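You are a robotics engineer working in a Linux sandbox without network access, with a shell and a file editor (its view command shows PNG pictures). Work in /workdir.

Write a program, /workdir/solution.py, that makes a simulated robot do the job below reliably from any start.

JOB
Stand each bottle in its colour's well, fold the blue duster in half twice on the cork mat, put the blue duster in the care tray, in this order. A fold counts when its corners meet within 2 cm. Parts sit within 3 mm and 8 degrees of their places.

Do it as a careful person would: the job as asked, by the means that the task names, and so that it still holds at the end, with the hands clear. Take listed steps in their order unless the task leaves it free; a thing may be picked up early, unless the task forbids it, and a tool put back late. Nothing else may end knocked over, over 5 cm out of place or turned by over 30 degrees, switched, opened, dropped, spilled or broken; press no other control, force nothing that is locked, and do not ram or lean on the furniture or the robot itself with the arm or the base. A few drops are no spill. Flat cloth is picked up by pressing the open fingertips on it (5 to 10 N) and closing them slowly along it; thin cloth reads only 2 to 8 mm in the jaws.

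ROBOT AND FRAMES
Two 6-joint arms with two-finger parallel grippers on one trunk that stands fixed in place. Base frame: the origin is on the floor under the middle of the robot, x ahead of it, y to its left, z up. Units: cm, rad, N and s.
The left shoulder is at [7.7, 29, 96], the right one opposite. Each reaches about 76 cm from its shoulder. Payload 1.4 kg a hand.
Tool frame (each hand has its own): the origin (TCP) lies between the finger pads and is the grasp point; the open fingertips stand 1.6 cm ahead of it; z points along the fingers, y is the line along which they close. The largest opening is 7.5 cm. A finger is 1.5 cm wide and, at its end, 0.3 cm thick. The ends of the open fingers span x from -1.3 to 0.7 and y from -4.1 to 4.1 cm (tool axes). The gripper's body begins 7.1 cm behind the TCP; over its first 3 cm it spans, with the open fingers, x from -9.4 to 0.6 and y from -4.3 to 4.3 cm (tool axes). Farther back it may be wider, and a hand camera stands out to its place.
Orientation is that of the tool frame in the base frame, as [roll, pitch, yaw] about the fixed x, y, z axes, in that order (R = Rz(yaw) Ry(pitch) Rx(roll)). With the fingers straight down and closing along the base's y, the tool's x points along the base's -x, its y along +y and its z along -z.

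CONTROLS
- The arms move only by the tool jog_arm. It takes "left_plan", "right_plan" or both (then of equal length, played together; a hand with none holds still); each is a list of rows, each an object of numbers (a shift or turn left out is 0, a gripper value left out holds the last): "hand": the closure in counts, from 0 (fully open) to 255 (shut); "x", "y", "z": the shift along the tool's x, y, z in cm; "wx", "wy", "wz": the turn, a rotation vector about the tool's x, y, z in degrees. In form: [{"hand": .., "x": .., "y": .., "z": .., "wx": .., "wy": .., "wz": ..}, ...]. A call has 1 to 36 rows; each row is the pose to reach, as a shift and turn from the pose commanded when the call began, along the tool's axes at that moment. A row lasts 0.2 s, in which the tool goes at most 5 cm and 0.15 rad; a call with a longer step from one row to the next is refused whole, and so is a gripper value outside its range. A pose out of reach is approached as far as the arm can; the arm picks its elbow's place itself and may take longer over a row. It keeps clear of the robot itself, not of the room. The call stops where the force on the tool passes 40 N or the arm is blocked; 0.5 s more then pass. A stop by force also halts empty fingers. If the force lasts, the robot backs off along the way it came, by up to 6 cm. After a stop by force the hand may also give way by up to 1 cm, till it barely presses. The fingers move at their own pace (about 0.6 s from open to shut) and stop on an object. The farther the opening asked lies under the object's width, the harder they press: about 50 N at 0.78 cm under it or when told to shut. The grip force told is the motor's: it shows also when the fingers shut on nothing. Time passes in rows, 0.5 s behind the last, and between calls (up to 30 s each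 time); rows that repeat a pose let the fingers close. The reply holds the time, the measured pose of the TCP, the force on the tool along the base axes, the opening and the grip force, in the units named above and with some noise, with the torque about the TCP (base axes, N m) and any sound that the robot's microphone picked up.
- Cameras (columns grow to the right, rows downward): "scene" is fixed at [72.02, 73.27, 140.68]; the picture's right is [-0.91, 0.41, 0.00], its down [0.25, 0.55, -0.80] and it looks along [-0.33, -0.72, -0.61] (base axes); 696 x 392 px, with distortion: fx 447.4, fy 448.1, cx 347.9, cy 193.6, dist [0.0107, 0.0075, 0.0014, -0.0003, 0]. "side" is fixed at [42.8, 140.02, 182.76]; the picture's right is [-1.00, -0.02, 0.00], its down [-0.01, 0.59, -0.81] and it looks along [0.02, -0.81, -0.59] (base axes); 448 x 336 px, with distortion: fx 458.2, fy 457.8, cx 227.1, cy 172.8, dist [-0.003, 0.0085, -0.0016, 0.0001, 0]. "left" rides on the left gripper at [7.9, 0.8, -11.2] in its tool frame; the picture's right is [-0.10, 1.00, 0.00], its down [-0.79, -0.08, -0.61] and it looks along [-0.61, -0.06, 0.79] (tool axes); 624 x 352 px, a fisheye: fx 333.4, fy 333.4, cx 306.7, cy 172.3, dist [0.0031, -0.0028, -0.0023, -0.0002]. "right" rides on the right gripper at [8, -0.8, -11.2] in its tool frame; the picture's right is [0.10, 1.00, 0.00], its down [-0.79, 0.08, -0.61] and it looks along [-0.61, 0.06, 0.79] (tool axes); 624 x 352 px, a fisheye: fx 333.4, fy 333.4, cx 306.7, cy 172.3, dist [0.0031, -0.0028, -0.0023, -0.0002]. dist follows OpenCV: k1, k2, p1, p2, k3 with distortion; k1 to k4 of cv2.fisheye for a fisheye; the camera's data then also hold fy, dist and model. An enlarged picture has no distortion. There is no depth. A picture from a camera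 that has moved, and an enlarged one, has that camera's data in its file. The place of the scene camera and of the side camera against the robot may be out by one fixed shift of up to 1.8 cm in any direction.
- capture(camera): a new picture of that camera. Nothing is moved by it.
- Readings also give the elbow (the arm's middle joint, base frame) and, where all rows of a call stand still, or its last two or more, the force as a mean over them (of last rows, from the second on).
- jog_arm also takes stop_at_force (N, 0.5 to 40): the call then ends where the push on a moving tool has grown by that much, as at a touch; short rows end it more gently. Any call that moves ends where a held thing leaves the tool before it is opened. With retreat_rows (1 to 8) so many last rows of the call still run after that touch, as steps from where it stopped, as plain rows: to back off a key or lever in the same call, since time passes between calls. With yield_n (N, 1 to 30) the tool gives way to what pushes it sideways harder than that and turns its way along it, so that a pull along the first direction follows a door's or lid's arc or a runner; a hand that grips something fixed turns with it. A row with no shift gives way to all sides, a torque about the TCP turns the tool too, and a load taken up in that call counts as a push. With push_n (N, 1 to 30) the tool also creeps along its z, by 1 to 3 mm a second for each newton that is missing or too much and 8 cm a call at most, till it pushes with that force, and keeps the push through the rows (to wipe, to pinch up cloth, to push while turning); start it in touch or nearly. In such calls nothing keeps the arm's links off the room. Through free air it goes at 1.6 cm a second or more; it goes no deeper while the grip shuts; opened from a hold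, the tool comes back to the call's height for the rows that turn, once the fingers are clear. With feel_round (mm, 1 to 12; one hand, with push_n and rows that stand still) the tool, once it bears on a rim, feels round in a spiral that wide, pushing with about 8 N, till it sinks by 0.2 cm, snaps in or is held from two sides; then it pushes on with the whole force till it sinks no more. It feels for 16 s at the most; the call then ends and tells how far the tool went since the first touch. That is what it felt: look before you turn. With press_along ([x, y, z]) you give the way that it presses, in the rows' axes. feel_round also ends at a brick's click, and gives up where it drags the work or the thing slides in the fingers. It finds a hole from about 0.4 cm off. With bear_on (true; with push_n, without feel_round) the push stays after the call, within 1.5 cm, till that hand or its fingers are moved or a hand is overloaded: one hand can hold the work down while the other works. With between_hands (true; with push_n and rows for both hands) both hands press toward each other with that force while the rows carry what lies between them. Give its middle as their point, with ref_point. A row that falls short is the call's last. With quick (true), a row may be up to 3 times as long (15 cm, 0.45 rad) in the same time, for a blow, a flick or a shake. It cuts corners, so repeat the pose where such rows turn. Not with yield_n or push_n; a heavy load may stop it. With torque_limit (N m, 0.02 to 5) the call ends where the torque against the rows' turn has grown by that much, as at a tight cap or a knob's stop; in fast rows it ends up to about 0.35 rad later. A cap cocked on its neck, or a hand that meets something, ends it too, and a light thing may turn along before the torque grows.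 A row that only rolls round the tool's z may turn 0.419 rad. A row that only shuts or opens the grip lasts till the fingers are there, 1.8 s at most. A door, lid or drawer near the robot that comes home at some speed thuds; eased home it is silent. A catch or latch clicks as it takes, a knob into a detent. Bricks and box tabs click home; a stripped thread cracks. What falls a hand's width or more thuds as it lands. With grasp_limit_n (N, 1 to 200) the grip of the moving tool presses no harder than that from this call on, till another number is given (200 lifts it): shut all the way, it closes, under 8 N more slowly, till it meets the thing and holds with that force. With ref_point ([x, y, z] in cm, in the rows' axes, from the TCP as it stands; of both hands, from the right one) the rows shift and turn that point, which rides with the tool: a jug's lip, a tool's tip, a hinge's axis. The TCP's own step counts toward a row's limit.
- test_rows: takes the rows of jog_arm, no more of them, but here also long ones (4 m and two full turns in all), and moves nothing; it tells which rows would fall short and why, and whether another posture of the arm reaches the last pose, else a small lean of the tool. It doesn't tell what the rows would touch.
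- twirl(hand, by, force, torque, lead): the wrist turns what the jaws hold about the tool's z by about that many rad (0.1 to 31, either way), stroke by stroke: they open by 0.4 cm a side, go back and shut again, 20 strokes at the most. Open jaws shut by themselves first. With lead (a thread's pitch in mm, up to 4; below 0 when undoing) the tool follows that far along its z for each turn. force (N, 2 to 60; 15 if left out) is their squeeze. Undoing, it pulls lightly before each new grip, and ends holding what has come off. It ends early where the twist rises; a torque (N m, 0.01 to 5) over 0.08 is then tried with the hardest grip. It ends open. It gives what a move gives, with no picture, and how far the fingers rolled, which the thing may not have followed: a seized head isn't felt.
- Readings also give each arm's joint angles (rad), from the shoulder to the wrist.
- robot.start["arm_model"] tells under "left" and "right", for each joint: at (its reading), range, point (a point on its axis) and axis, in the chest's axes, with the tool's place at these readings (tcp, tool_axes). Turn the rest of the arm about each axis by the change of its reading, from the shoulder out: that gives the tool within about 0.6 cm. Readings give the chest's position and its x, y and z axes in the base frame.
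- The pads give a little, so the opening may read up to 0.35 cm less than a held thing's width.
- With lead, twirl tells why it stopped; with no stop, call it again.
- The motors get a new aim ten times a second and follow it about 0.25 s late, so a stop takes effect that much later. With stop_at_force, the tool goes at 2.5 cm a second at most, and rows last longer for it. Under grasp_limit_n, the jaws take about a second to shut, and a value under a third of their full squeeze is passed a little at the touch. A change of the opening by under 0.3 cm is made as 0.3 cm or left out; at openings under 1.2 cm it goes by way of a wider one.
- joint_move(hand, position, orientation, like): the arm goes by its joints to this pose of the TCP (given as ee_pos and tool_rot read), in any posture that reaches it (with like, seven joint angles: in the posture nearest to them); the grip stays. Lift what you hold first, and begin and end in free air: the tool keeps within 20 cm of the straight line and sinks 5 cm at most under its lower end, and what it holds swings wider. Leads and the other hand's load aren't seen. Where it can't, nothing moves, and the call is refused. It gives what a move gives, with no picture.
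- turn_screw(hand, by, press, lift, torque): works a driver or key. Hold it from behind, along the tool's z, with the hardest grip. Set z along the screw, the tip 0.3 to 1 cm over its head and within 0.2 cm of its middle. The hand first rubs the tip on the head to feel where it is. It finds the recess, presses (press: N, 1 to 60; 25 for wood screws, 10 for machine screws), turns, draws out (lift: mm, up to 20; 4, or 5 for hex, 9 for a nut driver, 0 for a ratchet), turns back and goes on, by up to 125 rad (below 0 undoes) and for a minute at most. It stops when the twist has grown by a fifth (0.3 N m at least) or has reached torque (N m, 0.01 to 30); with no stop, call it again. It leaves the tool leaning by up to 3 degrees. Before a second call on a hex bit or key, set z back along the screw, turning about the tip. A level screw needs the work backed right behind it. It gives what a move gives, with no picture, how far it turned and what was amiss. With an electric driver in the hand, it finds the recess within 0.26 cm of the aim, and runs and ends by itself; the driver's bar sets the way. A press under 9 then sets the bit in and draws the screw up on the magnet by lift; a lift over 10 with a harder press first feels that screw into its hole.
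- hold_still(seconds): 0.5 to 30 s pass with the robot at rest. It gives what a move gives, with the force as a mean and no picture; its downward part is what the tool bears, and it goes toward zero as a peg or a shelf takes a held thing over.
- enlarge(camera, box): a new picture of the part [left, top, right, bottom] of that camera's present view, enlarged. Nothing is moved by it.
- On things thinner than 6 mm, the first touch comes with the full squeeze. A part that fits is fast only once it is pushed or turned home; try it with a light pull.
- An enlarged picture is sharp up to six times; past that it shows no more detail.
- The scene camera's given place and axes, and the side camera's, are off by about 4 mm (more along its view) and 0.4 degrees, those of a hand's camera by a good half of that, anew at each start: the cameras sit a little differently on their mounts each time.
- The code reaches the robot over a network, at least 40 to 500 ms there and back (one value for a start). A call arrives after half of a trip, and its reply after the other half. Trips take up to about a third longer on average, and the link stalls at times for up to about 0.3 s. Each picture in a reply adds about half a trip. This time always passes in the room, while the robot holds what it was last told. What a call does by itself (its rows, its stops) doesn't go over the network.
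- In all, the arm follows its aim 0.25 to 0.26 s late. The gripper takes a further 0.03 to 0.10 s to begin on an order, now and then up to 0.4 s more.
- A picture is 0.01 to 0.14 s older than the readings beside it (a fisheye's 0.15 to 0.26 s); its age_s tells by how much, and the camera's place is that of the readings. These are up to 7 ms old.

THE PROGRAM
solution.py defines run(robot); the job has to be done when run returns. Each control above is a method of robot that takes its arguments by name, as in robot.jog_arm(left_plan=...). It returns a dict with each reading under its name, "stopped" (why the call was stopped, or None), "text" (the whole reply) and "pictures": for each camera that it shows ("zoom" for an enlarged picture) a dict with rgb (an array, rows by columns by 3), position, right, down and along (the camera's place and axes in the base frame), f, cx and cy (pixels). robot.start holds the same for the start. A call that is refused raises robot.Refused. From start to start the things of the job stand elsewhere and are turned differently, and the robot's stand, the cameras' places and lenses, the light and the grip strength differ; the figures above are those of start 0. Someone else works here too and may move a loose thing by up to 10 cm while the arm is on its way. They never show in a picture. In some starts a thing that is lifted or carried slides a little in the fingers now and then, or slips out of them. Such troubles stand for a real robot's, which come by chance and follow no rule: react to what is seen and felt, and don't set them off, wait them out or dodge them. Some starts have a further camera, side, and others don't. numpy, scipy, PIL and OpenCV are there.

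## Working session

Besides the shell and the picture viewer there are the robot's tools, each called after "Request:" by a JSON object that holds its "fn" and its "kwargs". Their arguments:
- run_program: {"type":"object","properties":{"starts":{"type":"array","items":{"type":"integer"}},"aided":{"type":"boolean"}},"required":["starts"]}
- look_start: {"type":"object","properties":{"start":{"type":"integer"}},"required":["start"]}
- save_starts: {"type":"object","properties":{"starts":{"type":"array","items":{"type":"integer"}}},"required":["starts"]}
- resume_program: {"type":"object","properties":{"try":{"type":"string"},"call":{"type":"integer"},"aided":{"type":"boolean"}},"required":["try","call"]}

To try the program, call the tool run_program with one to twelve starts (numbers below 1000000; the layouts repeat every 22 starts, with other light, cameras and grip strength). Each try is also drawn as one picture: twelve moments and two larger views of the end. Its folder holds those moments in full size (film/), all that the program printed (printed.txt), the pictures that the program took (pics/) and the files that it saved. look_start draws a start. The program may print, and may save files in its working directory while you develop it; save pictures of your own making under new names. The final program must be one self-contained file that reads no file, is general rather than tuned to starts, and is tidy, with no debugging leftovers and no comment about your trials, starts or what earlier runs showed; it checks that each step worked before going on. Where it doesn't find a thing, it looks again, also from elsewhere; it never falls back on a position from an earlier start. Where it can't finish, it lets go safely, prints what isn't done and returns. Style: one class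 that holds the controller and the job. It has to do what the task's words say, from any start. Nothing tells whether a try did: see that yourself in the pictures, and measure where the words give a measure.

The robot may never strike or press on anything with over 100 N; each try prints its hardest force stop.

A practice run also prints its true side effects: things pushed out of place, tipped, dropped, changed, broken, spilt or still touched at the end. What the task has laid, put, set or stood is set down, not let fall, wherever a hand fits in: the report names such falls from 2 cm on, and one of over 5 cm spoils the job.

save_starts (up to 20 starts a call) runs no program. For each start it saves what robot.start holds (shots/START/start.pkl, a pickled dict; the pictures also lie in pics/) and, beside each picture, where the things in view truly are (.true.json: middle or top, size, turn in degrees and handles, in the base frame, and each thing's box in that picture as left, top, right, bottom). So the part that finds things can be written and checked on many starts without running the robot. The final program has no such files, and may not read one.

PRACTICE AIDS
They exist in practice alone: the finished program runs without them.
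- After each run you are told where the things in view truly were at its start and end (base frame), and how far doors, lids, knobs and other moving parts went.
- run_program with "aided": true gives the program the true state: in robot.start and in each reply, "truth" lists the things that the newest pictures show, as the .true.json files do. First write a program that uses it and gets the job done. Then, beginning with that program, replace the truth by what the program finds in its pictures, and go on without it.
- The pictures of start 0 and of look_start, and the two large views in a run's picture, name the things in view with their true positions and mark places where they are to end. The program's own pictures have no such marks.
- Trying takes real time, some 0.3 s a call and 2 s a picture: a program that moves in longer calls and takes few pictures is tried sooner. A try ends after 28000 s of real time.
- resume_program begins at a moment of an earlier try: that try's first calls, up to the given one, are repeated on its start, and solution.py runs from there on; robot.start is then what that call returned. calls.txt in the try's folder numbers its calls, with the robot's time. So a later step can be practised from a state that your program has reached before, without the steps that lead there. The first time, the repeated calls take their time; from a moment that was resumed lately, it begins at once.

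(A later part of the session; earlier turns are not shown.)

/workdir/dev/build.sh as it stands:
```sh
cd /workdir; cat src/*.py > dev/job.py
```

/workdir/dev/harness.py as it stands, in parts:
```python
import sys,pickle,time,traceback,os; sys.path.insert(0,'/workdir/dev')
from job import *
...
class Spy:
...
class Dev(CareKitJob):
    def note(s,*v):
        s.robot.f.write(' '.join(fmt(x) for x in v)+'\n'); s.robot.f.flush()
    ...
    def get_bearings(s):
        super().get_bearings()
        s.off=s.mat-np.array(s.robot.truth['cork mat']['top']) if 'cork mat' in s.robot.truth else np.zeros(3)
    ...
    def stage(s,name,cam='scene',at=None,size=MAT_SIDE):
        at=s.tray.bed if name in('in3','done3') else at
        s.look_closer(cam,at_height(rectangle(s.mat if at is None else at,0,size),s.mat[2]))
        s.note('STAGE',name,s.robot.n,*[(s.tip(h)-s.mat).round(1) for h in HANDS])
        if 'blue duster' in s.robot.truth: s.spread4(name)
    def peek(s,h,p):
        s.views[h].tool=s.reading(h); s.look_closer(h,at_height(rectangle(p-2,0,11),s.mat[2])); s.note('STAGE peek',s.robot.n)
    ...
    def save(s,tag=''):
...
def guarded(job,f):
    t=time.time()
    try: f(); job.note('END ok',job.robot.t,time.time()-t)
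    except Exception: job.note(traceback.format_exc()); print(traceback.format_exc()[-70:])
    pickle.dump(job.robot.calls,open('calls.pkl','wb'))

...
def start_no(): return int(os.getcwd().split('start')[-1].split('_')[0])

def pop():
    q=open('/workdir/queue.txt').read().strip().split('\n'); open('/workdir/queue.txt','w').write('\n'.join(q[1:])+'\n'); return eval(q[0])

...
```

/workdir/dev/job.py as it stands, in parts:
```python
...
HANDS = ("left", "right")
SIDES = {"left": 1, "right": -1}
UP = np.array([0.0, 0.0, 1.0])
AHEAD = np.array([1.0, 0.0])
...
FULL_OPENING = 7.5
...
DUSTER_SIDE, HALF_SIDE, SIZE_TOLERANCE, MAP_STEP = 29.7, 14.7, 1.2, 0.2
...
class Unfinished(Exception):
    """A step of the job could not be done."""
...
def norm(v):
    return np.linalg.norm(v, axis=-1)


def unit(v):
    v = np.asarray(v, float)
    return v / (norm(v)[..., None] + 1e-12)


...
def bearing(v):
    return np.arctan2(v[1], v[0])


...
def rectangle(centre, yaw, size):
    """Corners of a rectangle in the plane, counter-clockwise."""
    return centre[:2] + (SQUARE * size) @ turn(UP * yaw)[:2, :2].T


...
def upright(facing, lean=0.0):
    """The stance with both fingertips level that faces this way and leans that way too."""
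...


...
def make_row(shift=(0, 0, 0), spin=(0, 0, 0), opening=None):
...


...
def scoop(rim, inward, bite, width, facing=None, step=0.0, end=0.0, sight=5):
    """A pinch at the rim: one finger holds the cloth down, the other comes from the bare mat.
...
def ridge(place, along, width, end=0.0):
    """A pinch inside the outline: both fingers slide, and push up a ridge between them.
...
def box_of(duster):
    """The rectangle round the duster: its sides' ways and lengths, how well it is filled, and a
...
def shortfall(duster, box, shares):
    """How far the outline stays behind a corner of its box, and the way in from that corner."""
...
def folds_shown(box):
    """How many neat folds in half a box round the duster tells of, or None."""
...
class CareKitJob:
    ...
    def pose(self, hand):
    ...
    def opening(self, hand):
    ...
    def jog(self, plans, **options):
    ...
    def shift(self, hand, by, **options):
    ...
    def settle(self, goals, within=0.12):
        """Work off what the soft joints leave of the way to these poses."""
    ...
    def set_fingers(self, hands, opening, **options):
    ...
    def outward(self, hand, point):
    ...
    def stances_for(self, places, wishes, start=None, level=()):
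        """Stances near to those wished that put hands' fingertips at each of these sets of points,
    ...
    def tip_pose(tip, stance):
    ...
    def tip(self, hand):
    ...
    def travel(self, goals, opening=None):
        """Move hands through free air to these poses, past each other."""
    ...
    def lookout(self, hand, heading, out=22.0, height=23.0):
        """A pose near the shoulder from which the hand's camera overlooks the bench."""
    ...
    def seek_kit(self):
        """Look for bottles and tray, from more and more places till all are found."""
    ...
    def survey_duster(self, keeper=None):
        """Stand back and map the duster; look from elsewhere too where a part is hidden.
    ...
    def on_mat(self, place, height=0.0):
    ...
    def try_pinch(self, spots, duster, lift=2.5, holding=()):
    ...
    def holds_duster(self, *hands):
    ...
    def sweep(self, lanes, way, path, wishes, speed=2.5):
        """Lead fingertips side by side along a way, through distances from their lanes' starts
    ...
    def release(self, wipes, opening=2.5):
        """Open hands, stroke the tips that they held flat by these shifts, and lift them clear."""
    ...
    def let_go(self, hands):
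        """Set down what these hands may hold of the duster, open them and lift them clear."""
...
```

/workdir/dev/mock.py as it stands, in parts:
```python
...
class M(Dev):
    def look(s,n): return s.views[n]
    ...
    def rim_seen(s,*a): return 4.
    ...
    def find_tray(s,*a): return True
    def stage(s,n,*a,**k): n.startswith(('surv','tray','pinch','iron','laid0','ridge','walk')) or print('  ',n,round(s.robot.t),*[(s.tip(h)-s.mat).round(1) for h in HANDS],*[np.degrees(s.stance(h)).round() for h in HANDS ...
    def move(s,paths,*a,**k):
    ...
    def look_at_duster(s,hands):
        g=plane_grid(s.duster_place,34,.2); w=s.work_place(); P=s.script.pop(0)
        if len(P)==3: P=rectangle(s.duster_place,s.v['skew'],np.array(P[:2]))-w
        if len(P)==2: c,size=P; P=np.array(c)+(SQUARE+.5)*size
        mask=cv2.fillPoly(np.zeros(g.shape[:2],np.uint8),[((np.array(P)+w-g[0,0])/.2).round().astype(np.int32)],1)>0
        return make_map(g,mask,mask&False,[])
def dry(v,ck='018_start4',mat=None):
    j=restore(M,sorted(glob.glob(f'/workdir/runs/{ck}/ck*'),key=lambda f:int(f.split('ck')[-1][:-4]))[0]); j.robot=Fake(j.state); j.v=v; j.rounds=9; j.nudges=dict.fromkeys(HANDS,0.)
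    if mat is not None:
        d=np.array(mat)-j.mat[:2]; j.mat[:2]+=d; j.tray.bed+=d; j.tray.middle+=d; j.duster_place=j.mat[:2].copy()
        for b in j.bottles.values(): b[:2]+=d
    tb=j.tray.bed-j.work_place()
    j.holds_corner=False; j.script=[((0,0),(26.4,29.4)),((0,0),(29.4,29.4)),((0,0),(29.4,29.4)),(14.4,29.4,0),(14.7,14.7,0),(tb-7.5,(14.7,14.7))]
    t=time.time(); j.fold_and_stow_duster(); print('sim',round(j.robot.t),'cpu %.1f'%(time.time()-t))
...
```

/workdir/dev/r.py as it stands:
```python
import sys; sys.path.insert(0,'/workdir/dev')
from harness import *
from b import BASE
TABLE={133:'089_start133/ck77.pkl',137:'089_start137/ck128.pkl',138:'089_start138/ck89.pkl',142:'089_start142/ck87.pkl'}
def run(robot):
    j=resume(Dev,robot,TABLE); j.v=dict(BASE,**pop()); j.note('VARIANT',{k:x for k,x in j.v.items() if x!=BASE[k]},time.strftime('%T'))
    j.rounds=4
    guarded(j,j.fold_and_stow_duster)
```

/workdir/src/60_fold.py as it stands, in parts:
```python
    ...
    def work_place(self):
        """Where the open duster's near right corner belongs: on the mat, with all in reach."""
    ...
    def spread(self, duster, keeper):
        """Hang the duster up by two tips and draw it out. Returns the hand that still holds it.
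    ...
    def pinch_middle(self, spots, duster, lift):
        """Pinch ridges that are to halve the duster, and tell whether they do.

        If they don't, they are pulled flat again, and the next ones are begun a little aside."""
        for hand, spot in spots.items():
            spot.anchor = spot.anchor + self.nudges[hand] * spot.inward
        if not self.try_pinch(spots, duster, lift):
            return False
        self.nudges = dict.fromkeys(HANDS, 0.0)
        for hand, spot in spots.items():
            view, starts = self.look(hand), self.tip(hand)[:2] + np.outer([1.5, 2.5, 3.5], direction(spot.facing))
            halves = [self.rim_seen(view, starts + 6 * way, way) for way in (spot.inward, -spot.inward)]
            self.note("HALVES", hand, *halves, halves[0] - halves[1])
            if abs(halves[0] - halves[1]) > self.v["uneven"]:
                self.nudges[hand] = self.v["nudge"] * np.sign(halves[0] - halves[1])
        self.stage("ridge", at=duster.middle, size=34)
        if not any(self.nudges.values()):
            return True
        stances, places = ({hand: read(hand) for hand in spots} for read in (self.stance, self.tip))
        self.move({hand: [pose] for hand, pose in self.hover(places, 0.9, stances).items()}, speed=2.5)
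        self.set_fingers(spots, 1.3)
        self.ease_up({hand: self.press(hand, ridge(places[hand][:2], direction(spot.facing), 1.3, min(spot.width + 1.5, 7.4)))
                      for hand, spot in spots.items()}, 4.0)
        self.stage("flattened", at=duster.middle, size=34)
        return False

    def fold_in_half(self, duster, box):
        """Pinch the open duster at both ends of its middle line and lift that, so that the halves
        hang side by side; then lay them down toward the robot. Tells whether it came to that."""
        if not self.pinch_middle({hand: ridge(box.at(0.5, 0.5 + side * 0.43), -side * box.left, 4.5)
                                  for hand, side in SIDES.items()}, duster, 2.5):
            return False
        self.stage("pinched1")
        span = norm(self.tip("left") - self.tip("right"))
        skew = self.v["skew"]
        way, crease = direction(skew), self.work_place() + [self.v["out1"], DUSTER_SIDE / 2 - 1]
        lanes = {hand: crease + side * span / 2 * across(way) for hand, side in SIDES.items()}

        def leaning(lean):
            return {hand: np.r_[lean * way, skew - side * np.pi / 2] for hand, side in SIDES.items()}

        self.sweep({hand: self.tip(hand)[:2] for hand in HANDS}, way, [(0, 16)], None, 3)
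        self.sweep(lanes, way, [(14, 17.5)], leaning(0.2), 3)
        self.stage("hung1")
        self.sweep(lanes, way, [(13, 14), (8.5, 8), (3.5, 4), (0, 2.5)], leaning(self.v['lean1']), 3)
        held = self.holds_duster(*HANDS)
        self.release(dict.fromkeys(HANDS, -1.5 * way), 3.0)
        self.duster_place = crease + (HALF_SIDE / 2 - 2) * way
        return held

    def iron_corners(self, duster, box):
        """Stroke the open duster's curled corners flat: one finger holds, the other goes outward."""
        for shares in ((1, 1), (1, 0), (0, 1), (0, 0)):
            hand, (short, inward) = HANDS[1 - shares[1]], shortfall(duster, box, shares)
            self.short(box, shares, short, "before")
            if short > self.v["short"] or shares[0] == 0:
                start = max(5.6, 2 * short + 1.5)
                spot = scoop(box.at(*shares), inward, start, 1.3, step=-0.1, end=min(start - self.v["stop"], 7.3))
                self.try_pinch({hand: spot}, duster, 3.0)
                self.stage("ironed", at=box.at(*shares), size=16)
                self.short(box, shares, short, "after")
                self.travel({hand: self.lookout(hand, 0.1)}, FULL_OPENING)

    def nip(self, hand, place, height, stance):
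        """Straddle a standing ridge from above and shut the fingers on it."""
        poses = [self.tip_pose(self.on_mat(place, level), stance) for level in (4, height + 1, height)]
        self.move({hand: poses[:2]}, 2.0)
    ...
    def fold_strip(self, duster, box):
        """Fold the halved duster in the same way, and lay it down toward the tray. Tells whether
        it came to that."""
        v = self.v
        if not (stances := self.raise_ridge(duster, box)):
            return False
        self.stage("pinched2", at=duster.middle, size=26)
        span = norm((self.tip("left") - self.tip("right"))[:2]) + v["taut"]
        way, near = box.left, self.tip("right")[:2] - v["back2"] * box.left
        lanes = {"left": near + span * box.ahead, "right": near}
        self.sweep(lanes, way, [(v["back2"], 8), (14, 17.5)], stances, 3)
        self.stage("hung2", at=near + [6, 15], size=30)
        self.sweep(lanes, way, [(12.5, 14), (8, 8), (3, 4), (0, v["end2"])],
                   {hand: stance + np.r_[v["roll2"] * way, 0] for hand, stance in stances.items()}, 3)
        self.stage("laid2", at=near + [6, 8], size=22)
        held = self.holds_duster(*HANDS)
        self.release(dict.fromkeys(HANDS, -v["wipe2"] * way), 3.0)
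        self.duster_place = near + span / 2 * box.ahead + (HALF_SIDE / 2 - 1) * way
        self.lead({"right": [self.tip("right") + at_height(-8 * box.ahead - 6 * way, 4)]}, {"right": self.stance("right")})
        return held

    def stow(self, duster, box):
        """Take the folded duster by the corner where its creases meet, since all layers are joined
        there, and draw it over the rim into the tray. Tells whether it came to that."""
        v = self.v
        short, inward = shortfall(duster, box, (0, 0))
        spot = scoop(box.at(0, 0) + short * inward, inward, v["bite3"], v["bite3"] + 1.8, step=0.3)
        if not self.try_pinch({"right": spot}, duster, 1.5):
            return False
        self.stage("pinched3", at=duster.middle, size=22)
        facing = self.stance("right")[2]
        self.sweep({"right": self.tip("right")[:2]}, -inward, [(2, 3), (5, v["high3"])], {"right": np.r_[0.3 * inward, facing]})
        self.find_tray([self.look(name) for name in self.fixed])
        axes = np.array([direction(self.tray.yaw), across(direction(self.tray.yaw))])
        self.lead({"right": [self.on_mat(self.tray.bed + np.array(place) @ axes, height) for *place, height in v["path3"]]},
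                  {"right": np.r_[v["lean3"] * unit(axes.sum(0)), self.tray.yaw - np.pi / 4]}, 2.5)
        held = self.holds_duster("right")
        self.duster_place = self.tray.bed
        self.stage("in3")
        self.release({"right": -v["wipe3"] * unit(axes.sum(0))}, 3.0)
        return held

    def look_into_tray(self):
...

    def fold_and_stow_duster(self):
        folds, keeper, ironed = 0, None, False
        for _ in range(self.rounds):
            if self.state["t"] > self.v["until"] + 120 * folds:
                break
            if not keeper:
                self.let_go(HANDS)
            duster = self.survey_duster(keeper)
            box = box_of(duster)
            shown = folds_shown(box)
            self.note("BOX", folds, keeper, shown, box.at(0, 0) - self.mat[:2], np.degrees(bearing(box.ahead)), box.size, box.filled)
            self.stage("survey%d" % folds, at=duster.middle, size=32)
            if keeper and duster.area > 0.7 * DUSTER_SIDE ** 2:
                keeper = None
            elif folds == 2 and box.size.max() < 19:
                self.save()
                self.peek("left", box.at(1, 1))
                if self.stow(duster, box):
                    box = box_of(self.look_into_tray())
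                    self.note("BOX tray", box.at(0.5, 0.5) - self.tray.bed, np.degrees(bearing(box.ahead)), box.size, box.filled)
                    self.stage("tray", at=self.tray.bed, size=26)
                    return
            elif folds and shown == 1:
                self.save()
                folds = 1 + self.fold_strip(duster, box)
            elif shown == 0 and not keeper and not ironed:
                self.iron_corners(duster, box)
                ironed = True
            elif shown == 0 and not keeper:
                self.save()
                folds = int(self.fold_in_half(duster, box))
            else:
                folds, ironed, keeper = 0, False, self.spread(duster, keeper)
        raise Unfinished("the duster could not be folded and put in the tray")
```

View /tmp/s.png

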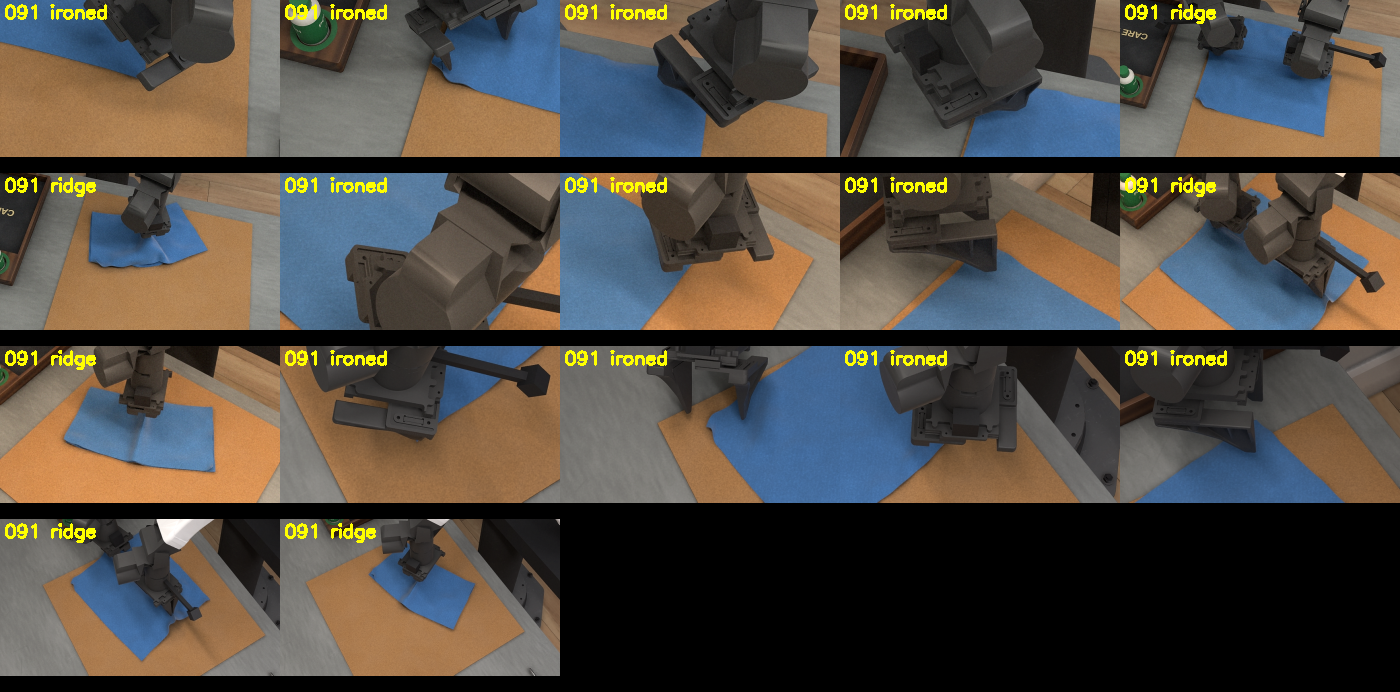

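```bash
cd /workdir; python3 - <<'E'
import re
s=open('src/60_fold.py').read()
a=s.index("    def fold_in_half(self"); b=s.index("    def stow(self")
new='''    def fold_in_half(self, duster, box):
        """Pinch the open duster at both ends of its middle line and lift that, so that the halves
        hang side by side; then lay them down toward the robot. Tells whether it came to that."""
        if not self.pinch_middle({hand: ridge(box.at(0.5, 0.5 + side * 0.43), -side * box.left, 4.5)
                                  for hand, side in SIDES.items()}, duster, 2.5):
            return False
        self.stage("pinched1")
        span = norm(self.tip("left") - self.tip("right"))
        crease = self.work_place() + [self.v["out1"], DUSTER_SIDE / 2]
        lanes = {hand: crease + [0, side * span / 2] for hand, side in SIDES.items()}

        def leaning(lean):
            return {hand: np.r_[lean * AHEAD, -side * np.pi / 2] for hand, side in SIDES.items()}

        self.sweep({hand: self.tip(hand)[:2] for hand in HANDS}, AHEAD, [(0, 16)], None, 3)
        self.sweep(lanes, AHEAD, self.v["lay1"][:1], leaning(0.2), 3)
        self.stage("hung1")
        self.sweep(lanes, AHEAD, self.v["lay1"][1:], leaning(self.v['lean1']), 3)
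        held = self.holds_duster(*HANDS)
        self.release(dict.fromkeys(HANDS, -1.5 * AHEAD), 3.0)
        self.duster_place = crease + (HALF_SIDE / 2 - 2) * AHEAD
        return held

    def iron_corners(self, duster, box, curled):
        """Stroke the open duster's curled corners flat: one finger holds, the other goes outward."""
        for shares in curled:
            hand, (short, inward) = HANDS[1 - shares[1]], shortfall(duster, box, shares)
            self.short(box, shares, short, "before")
            start = max(5.6, 2 * short + 1.5)
            spot = scoop(box.at(*shares), inward, start, 1.3, step=-0.1, end=min(start + 1, 7.3))
            self.try_pinch({hand: spot}, duster, 3.0)
            if shares != curled[-1]:
                self.travel({hand: self.lookout(hand, 0.1)}, FULL_OPENING)

    def nip(self, hand, place, height, wish):
        """Let go of a standing ridge, straddle it at another place and shut the fingers on it."""
        stance = self.stances_for([{hand: self.on_mat(place, height)}], {hand: wish}, {hand: self.stance(hand)}, [hand])[0][hand]
        self.set_fingers([hand], 5.0)
        poses = [self.tip_pose(self.on_mat(place, level), stance) for level in (4, height + 1, height)]
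        position, axes = self.pose(hand)
        self.move({hand: [(position + 1.5 * UP, axes), *poses[:2]]}, 2.0)
        self.settle({hand: poses[2]}, 0.2)
        self.jog({hand: [make_row(opening=opening) for opening in (4, 3, 2, 1, 0, 0, 0)]})
        self.note("PINCH nip", hand, self.opening(hand), self.tip(hand) - self.mat, np.degrees(stance))

    def fold_strip(self, duster, box):
        """Raise a ridge across the middle of the halved duster, take it where it meets the first
        crease, and lay the duster down from there. Tells whether it came to that.

        Only at the first crease does a pinch take both layers. The ridge that it leaves is pinched
        again, farther and farther along, to lead it to the free edges."""
        v, facing, start = self.v, bearing(box.ahead), box.at(0, 0.5)
        if not self.pinch_middle({"left": ridge(start + 0.4 * box.ahead, box.ahead, v["width2"])}, duster, 1.5):
            return False
        start += box.left * ((self.tip("left")[:2] - start) @ box.left)
        for distance, height in v["walk"]:
            self.nip("left", start + distance * box.ahead, height, upright(facing))
            self.shift("left", v["lift2"] * UP)
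        view, place = self.look("left"), self.tip("left")[:2]
        self.note("RIMS", *[self.rim_seen(view, (place + 6 * way)[None], way) for way in (box.left, -box.left)])
        self.stage("walked2", at=duster.middle, size=32)
        self.nip("left", start + v["inset"] * box.ahead, v["height"], np.r_[v["pitch"] * box.ahead, facing])
        self.stage("pinched2", at=duster.middle, size=26)
        return self.holds_duster("left") and self.lay_by_middle(box.ahead)

    def lay_by_middle(self, toward):
        """Lift the duster by the corner where its creases meet, so that its own four corners hang
        together, and draw it down on the mat. Tells whether it was held to the end."""
        v, way, end = self.v, unit(np.ones(2)), self.work_place() + [6, 4]
        self.sweep({"left": self.tip("left")[:2]}, toward, [(3, 9), (9, 22.5)], None, 3)
        self.stage("lifted2", at=self.tip("left")[:2] + 8 * unit(self.tip("left")[:2] - self.views["scene"].position[:2]), size=34)
        self.sweep({"left": end}, way, v["lay2"][:1], {"left": upright(-np.pi / 4)}, 3)
        self.sweep({"left": end}, way, v["lay2"][1:], {"left": np.r_[v["lean2"] * way, -np.pi / 4]}, 3)
        self.stage("laid2", at=end + [6, 6], size=24)
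        held = self.holds_duster("left")
        self.release({"left": -v["wipe2"] * way}, 3.0)
        self.duster_place = end + HALF_SIDE / 2 - 1.5
        return held

    def take_middle(self, hand, duster, box):
        """Pinch the folded duster at the corner where its creases meet: all layers are joined there."""
        short, inward = shortfall(duster, box, (0, 0))
        spot = scoop(box.at(0, 0) + short * inward, inward, self.v["bite3"], self.v["bite3"] + 1.8, step=0.3)
        return self.try_pinch({hand: spot}, duster, 1.5)

'''
s=s[:a]+new+s[b:]
s=s.replace('''        v = self.v
        short, inward = shortfall(duster, box, (0, 0))
        spot = scoop(box.at(0, 0) + short * inward, inward, v["bite3"], v["bite3"] + 1.8, step=0.3)
        if not self.try_pinch({"right": spot}, duster, 1.5):
            return False
''','''        v, inward = self.v, unit(box.ahead + box.left)
        if not self.take_middle("right", duster, box):
            return False
''')
a=s.index("    def fold_and_stow_duster")
s=s[:a]+'''    def fold_and_stow_duster(self):
        folds, keeper, ironed, evened = 0, None, 0, 0
        for _ in range(self.rounds):
            if self.state["t"] > self.v["until"] + 70 * folds:
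                break
            if not keeper:
                self.let_go(HANDS)
            duster = self.survey_duster(keeper)
            box = box_of(duster)
            shown = folds_shown(box)
            shorts = {shares: shortfall(duster, box, shares)[0] for shares in ((1, 1), (1, 0), (0, 1), (0, 0))}
            curled = [shares for shares, short in shorts.items() if short > self.v["short"] + 0.3 * ironed]
            self.note("BOX", folds, keeper, shown, box.at(0, 0) - self.mat[:2], np.degrees(bearing(box.ahead)), box.size, box.filled, np.array(list(shorts.values())))
            self.stage("survey%d" % folds, at=duster.middle, size=32 if folds < 2 else 20)
            if keeper and duster.area > 0.7 * DUSTER_SIDE ** 2:
                keeper = None
            elif folds == 2 and box.size.max() < 22 and evened < self.v["evens"]:
                self.save()
                self.peek("left", box.at(1, 1))
                evened += 1
                if self.take_middle("left", duster, box):
                    self.lay_by_middle(unit(box.ahead + box.left))
            elif folds == 2 and box.size.max() < 19:
                self.peek("left", box.at(1, 1))
                if self.stow(duster, box):
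                    box = box_of(self.look_into_tray())
                    self.note("BOX tray", box.at(0.5, 0.5) - self.tray.bed, np.degrees(bearing(box.ahead)), box.size, box.filled)
                    self.stage("tray", at=self.tray.bed, size=26)
                    return
            elif folds and shown == 1:
                self.save()
                folds = 1 + self.fold_strip(duster, box)
            elif shown == 0 and not keeper and curled and ironed < 3:
                self.iron_corners(duster, box, curled)
                ironed += 1
            elif shown == 0 and not keeper and not curled:
                self.save()
                folds = int(self.fold_in_half(duster, box))
            else:
                folds, ironed, evened, keeper = 0, 0, 0, self.spread(duster, keeper)
        raise Unfinished("the duster could not be folded and put in the tray")
'''
s=s.replace('''            spot.anchor = spot.anchor + self.nudges[hand] * spot.inward
''','''            spot.anchor = spot.anchor + (self.nudges[hand] + self.v.pop("bias%d" % (3 - len(spots)), 0)) * spot.inward
''')
open('src/60_fold.py','w').write(s)
E
cat > dev/b.py <<'E'
import sys; sys.path.insert(0,'/workdir/dev')
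from harness import *
BASE=dict(bite0=2.6,bite=2.2,short=.7,lean0=.6,wipe0=1.5,uneven=1.25,nudge=.5,out1=5.,lean1=.6,lay1=[(21,16),(19,13),(11,11),(6,7),(2.5,4),(0,2.5)],
  width2=6.,walk=[(5,1.2),(9,1.5)],lift2=1.,inset=1.9,height=1.0,pitch=.7,lay2=[(27,21),(25,18.3),(18,16),(10,9),(4,4.3),(0,2.3)],lean2=.55,wipe2=1.5,evens=1,
  bite3=2.4,high3=6.,path3=[(0,14,7),(0,6,6.5),(-1.5,0,5),(-4,-4,3.6),(-6.2,-6.2,2.6)],lean3=.5,wipe3=1.2,until=330)
ORDER=[176,177,178,179,180,181,182,183,184,185,186,197]
def variant(st):
    v=dict(BASE); i=ORDER.index(st)
    v.update(lean2=[.55,.9][i%2],lean1=[.6,.6,.85,.85][i%4])
    v.update([{},dict(walk=[(5,1.2),(9,1.5),(12.5,1.3)]),dict(walk=[(6,1.1)])][i%3])
    if i in(3,7): v.update(bias2=1.)
    if i==10: v.update(bias1=1.)
    return v
def run(robot):
    j=Dev(Spy(robot)); st=start_no(); j.rounds=22; j.v=variant(st); j.note('VARIANT',{k:x for k,x in j.v.items() if x!=BASE.get(k)})
    def f():
        j.get_bearings()
        j.seek_kit()
        j.fold_and_stow_duster()
    guarded(j,f)
E
grep -n "seek_kit\|find_kit\|bottles" bak/src_089/../../dev/r.py | head; python3 - <<'E'
s=open('/workdir/dev/mock.py').read()
s=s.replace("P=rectangle(s.duster_place,s.v['skew'],np.array(P[:2]))-w","P=rectangle(s.duster_place,0,np.array(P[:2]))-w")
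s=s.replace("((0,0),(29.4,29.4)),((0,0),(29.4,29.4)),(14.4,29.4,0),(14.7,14.7,0),","((0,0),(29.4,29.4)),(14.4,29.4,0),(14.7,14.7,0),(14.7,14.7,0),")
s=s.replace("n.startswith(('surv','tray','pinch','iron','laid0','ridge','walk'))","n.startswith(('surv','tray','pinched1','pinched3','iron','laid0','ridge','walk'))")
open('/workdir/dev/mock.py','w').write(s)
E
sh dev/build.sh; cd dev; python3 mock.py "[(58,22.5),(58,7.5),(43,12.5),(43,22.5),(48,7.5)]" "dict(lean2=.9,lean1=.85)"
```

```text
MAT (58, 22.5)
   hung1 68 [ 6.4  7.7 16. ] [  6.4 -17.5  16. ] [ 21.  -1. -92.] [41. 22. 95.]
   pinched2 112 [-14.6  -4.9   1. ] [-30.3 -50.3  21.1] [40. -0.  0.] [0. 0. 6.]
   lifted2 115 [-5.6 -4.9 22.5] [-30.3 -50.3  21.1] [17. -5. -6.] [0. 0. 6.]
   laid2 122 [-13.6 -15.8   2.3] [-30.3 -50.3  21.1] [ 36.  36. -45.] [0. 0. 6.]
   lifted2 141 [-7.1 -9.3 22.5] [-30.3 -50.3  21.1] [ 17.  -6. -25.] [0. 0. 6.]
   laid2 148 [-13.6 -15.8   2.3] [-30.3 -50.3  21.1] [ 36.  36. -45.] [0. 0. 6.]
   in3 172 [-25.4  -3.   27.4] [-14.6 -50.    2.6] [ 10.  -4. -21.] [ 19.  21. -43.]
sim 178 cpu 3.4
MAT (58, 7.5)
   hung1 68 [ 6.4  7.7 16. ] [  6.4 -17.5  16. ] [ 28.  -6. -93.] [30.  8. 93.]
   pinched2 111 [-14.6  -4.8   1. ] [-30.3 -35.3  21.1] [40. -0.  0.] [0. 0. 6.]
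   lifted2 114 [-5.6 -4.8 22.5] [-30.3 -35.3  21.1] [ 25. -10.  14.] [0. 0. 6.]
   laid2 121 [-13.6 -15.8   2.3] [-30.3 -35.3  21.1] [ 48.  15. -43.] [0. 0. 6.]
     tight: margin 0.15 gap 1.3 ['fold_strip', 'lay_by_middle', 'release', 'lead']
     tight: margin 0.21 gap 1.1 ['dry', 'fold_and_stow_duster', 'survey_duster', 'travel']
   lifted2 141 [-7.1 -9.3 22.5] [-30.3 -35.3  21.1] [ 26. -19. -47.] [0. 0. 6.]
   laid2 148 [-13.6 -15.8   2.3] [-30.3 -35.3  21.1] [ 48.  15. -43.] [0. 0. 6.]
     tight: margin 0.15 gap 1.3 ['fold_and_stow_duster', 'lay_by_middle', 'release', 'lead']
     tight: margin 0.21 gap 1.1 ['dry', 'fold_and_stow_duster', 'survey_duster', 'travel']
   in3 171 [-23.    4.4  27.4] [-14.6 -50.    2.6] [ 12.  -7. -32.] [ 19.  21. -43.]
sim 176 cpu 3.7
MAT (43, 12.5)
   hung1 68 [17.   7.7 16. ] [ 17.  -17.5  16. ] [ 16.  -1. -93.] [26.  8. 93.]
   pinched2 112 [-3.9 -4.8  1. ] [-15.3 -40.3  21.1] [40. -0.  0.] [0. 0. 6.]
   lifted2 115 [ 5.1 -4.8 22.5] [-15.3 -40.3  21.1] [15. -7. -6.] [0. 0. 6.]
   laid2 122 [ -3.  -15.8   2.3] [-15.3 -40.3  21.1] [ 41.  27. -44.] [0. 0. 6.]
   lifted2 141 [ 3.6 -9.3 22.5] [-15.3 -40.3  21.1] [ 17. -10. -31.] [0. 0. 6.]
   laid2 148 [ -3.  -15.8   2.3] [-15.3 -40.3  21.1] [ 41.  27. -44.] [0. 0. 6.]
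   in3 172 [-12.7   0.8  27.4] [-14.6 -50.    2.6] [  8.  -6. -35.] [ 13.  21. -45.]
sim 177 cpu 3.4
MAT (43, 22.5)
   hung1 68 [17.   7.7 16. ] [ 17.  -17.5  16. ] [ 13.   0. -87.] [34. 18. 95.]
   pinched2 112 [-3.9 -4.9  1. ] [-15.3 -50.3  21.1] [40. -0.  0.] [0. 0. 6.]
   lifted2 115 [ 5.1 -4.9 22.5] [-15.3 -50.3  21.1] [10. -3.  0.] [0. 0. 6.]
   laid2 122 [ -3.  -15.8   2.3] [-15.3 -50.3  21.1] [ 36.  36. -45.] [0. 0. 6.]
   lifted2 141 [ 3.6 -9.3 22.5] [-15.3 -50.3  21.1] [ 10.  -4. -33.] [0. 0. 6.]
   laid2 148 [ -3.  -15.8   2.3] [-15.3 -50.3  21.1] [ 36.  36. -45.] [0. 0. 6.]
   in3 172 [-14.5  -2.3  27.4] [-14.6 -50.    2.6] [  9.  -4. -24.] [ 14.  21. -45.]
sim 178 cpu 3.2
MAT (48, 7.5)
   hung1 68 [12.   7.7 16. ] [ 12.  -17.5  16. ] [ 20.  -3. -92.] [22.  5. 92.]
   pinched2 112 [-8.9 -4.8  1. ] [-20.3 -35.3  21.1] [40. -0.  0.] [0. 0. 6.]
   lifted2 115 [ 0.1 -4.8 22.5] [-20.3 -35.3  21.1] [ 19. -10.  -7.] [0. 0. 6.]
   laid2 121 [ -8.  -15.8   2.3] [-20.3 -35.3  21.1] [ 44.  15. -43.] [0. 0. 6.]
     tight: margin 0.35 gap 0.3 ['fold_strip', 'lay_by_middle', 'release', 'lead']
     tight: margin 0.17 gap 0.2 ['dry', 'fold_and_stow_duster', 'survey_duster', 'travel']
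   lifted2 143 [-1.4 -9.3 22.5] [-20.3 -35.3  21.1] [ 18. -17. -57.] [0. 0. 6.]
   laid2 149 [ -8.  -15.8   2.3] [-20.3 -35.3  21.1] [ 44.  15. -43.] [0. 0. 6.]
     tight: margin 0.35 gap 0.3 ['fold_and_stow_duster', 'lay_by_middle', 'release', 'lead']
     tight: margin 0.17 gap 0.1 ['dry', 'fold_and_stow_duster', 'survey_duster', 'travel']
   in3 174 [-16.8   4.4  27.4] [-14.6 -50.    2.6] [  8.  -6. -36.] [ 19.  21. -43.]
sim 179 cpu 3.5
```

```bash
cd /workdir; python3 - <<'E'
s=open('src/60_fold.py').read()
s=s.replace('''        v, way, end = self.v, unit(np.ones(2)), self.work_place() + [6, 4]
''','''        v, way, end = self.v, unit(np.ones(2)), self.work_place() + [6, 4]
        self.travel({"right": self.lookout("right", -0.5)})
''')
open('src/60_fold.py','w').write(s)
E
sh dev/build.sh; cd dev; python3 mock.py "[(48,7.5)]" "dict(lean2=.9,lean1=.85)"; cd ..; cp dev/b.py solution.py; mkdir -p bak/src_092; cp src/* bak/src_092
```

```text
MAT (48, 7.5)
   hung1 68 [12.   7.7 16. ] [ 12.  -17.5  16. ] [ 20.  -3. -92.] [22.  5. 92.]
   pinched2 112 [-8.9 -4.8  1. ] [-20.3 -35.3  21.1] [40. -0.  0.] [0. 0. 6.]
   lifted2 118 [ 0.1 -4.8 22.5] [-22.9 -48.   21.1] [ 19. -10.  -7.] [ -0.   0. -29.]
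   laid2 124 [ -8.  -15.8   2.3] [-22.9 -48.   21.1] [ 45.  17. -43.] [ -0.   0. -29.]
   lifted2 146 [-1.4 -9.3 22.5] [-22.9 -48.   21.1] [ 18. -17. -57.] [ -0.   0. -29.]
   laid2 153 [ -8.  -15.8   2.3] [-22.9 -48.   21.1] [ 45.  17. -43.] [ -0.   0. -29.]
   in3 176 [-16.8   4.4  27.4] [-14.6 -50.    2.6] [  8.  -6. -36.] [ 19.  21. -43.]
sim 182 cpu 3.3
```

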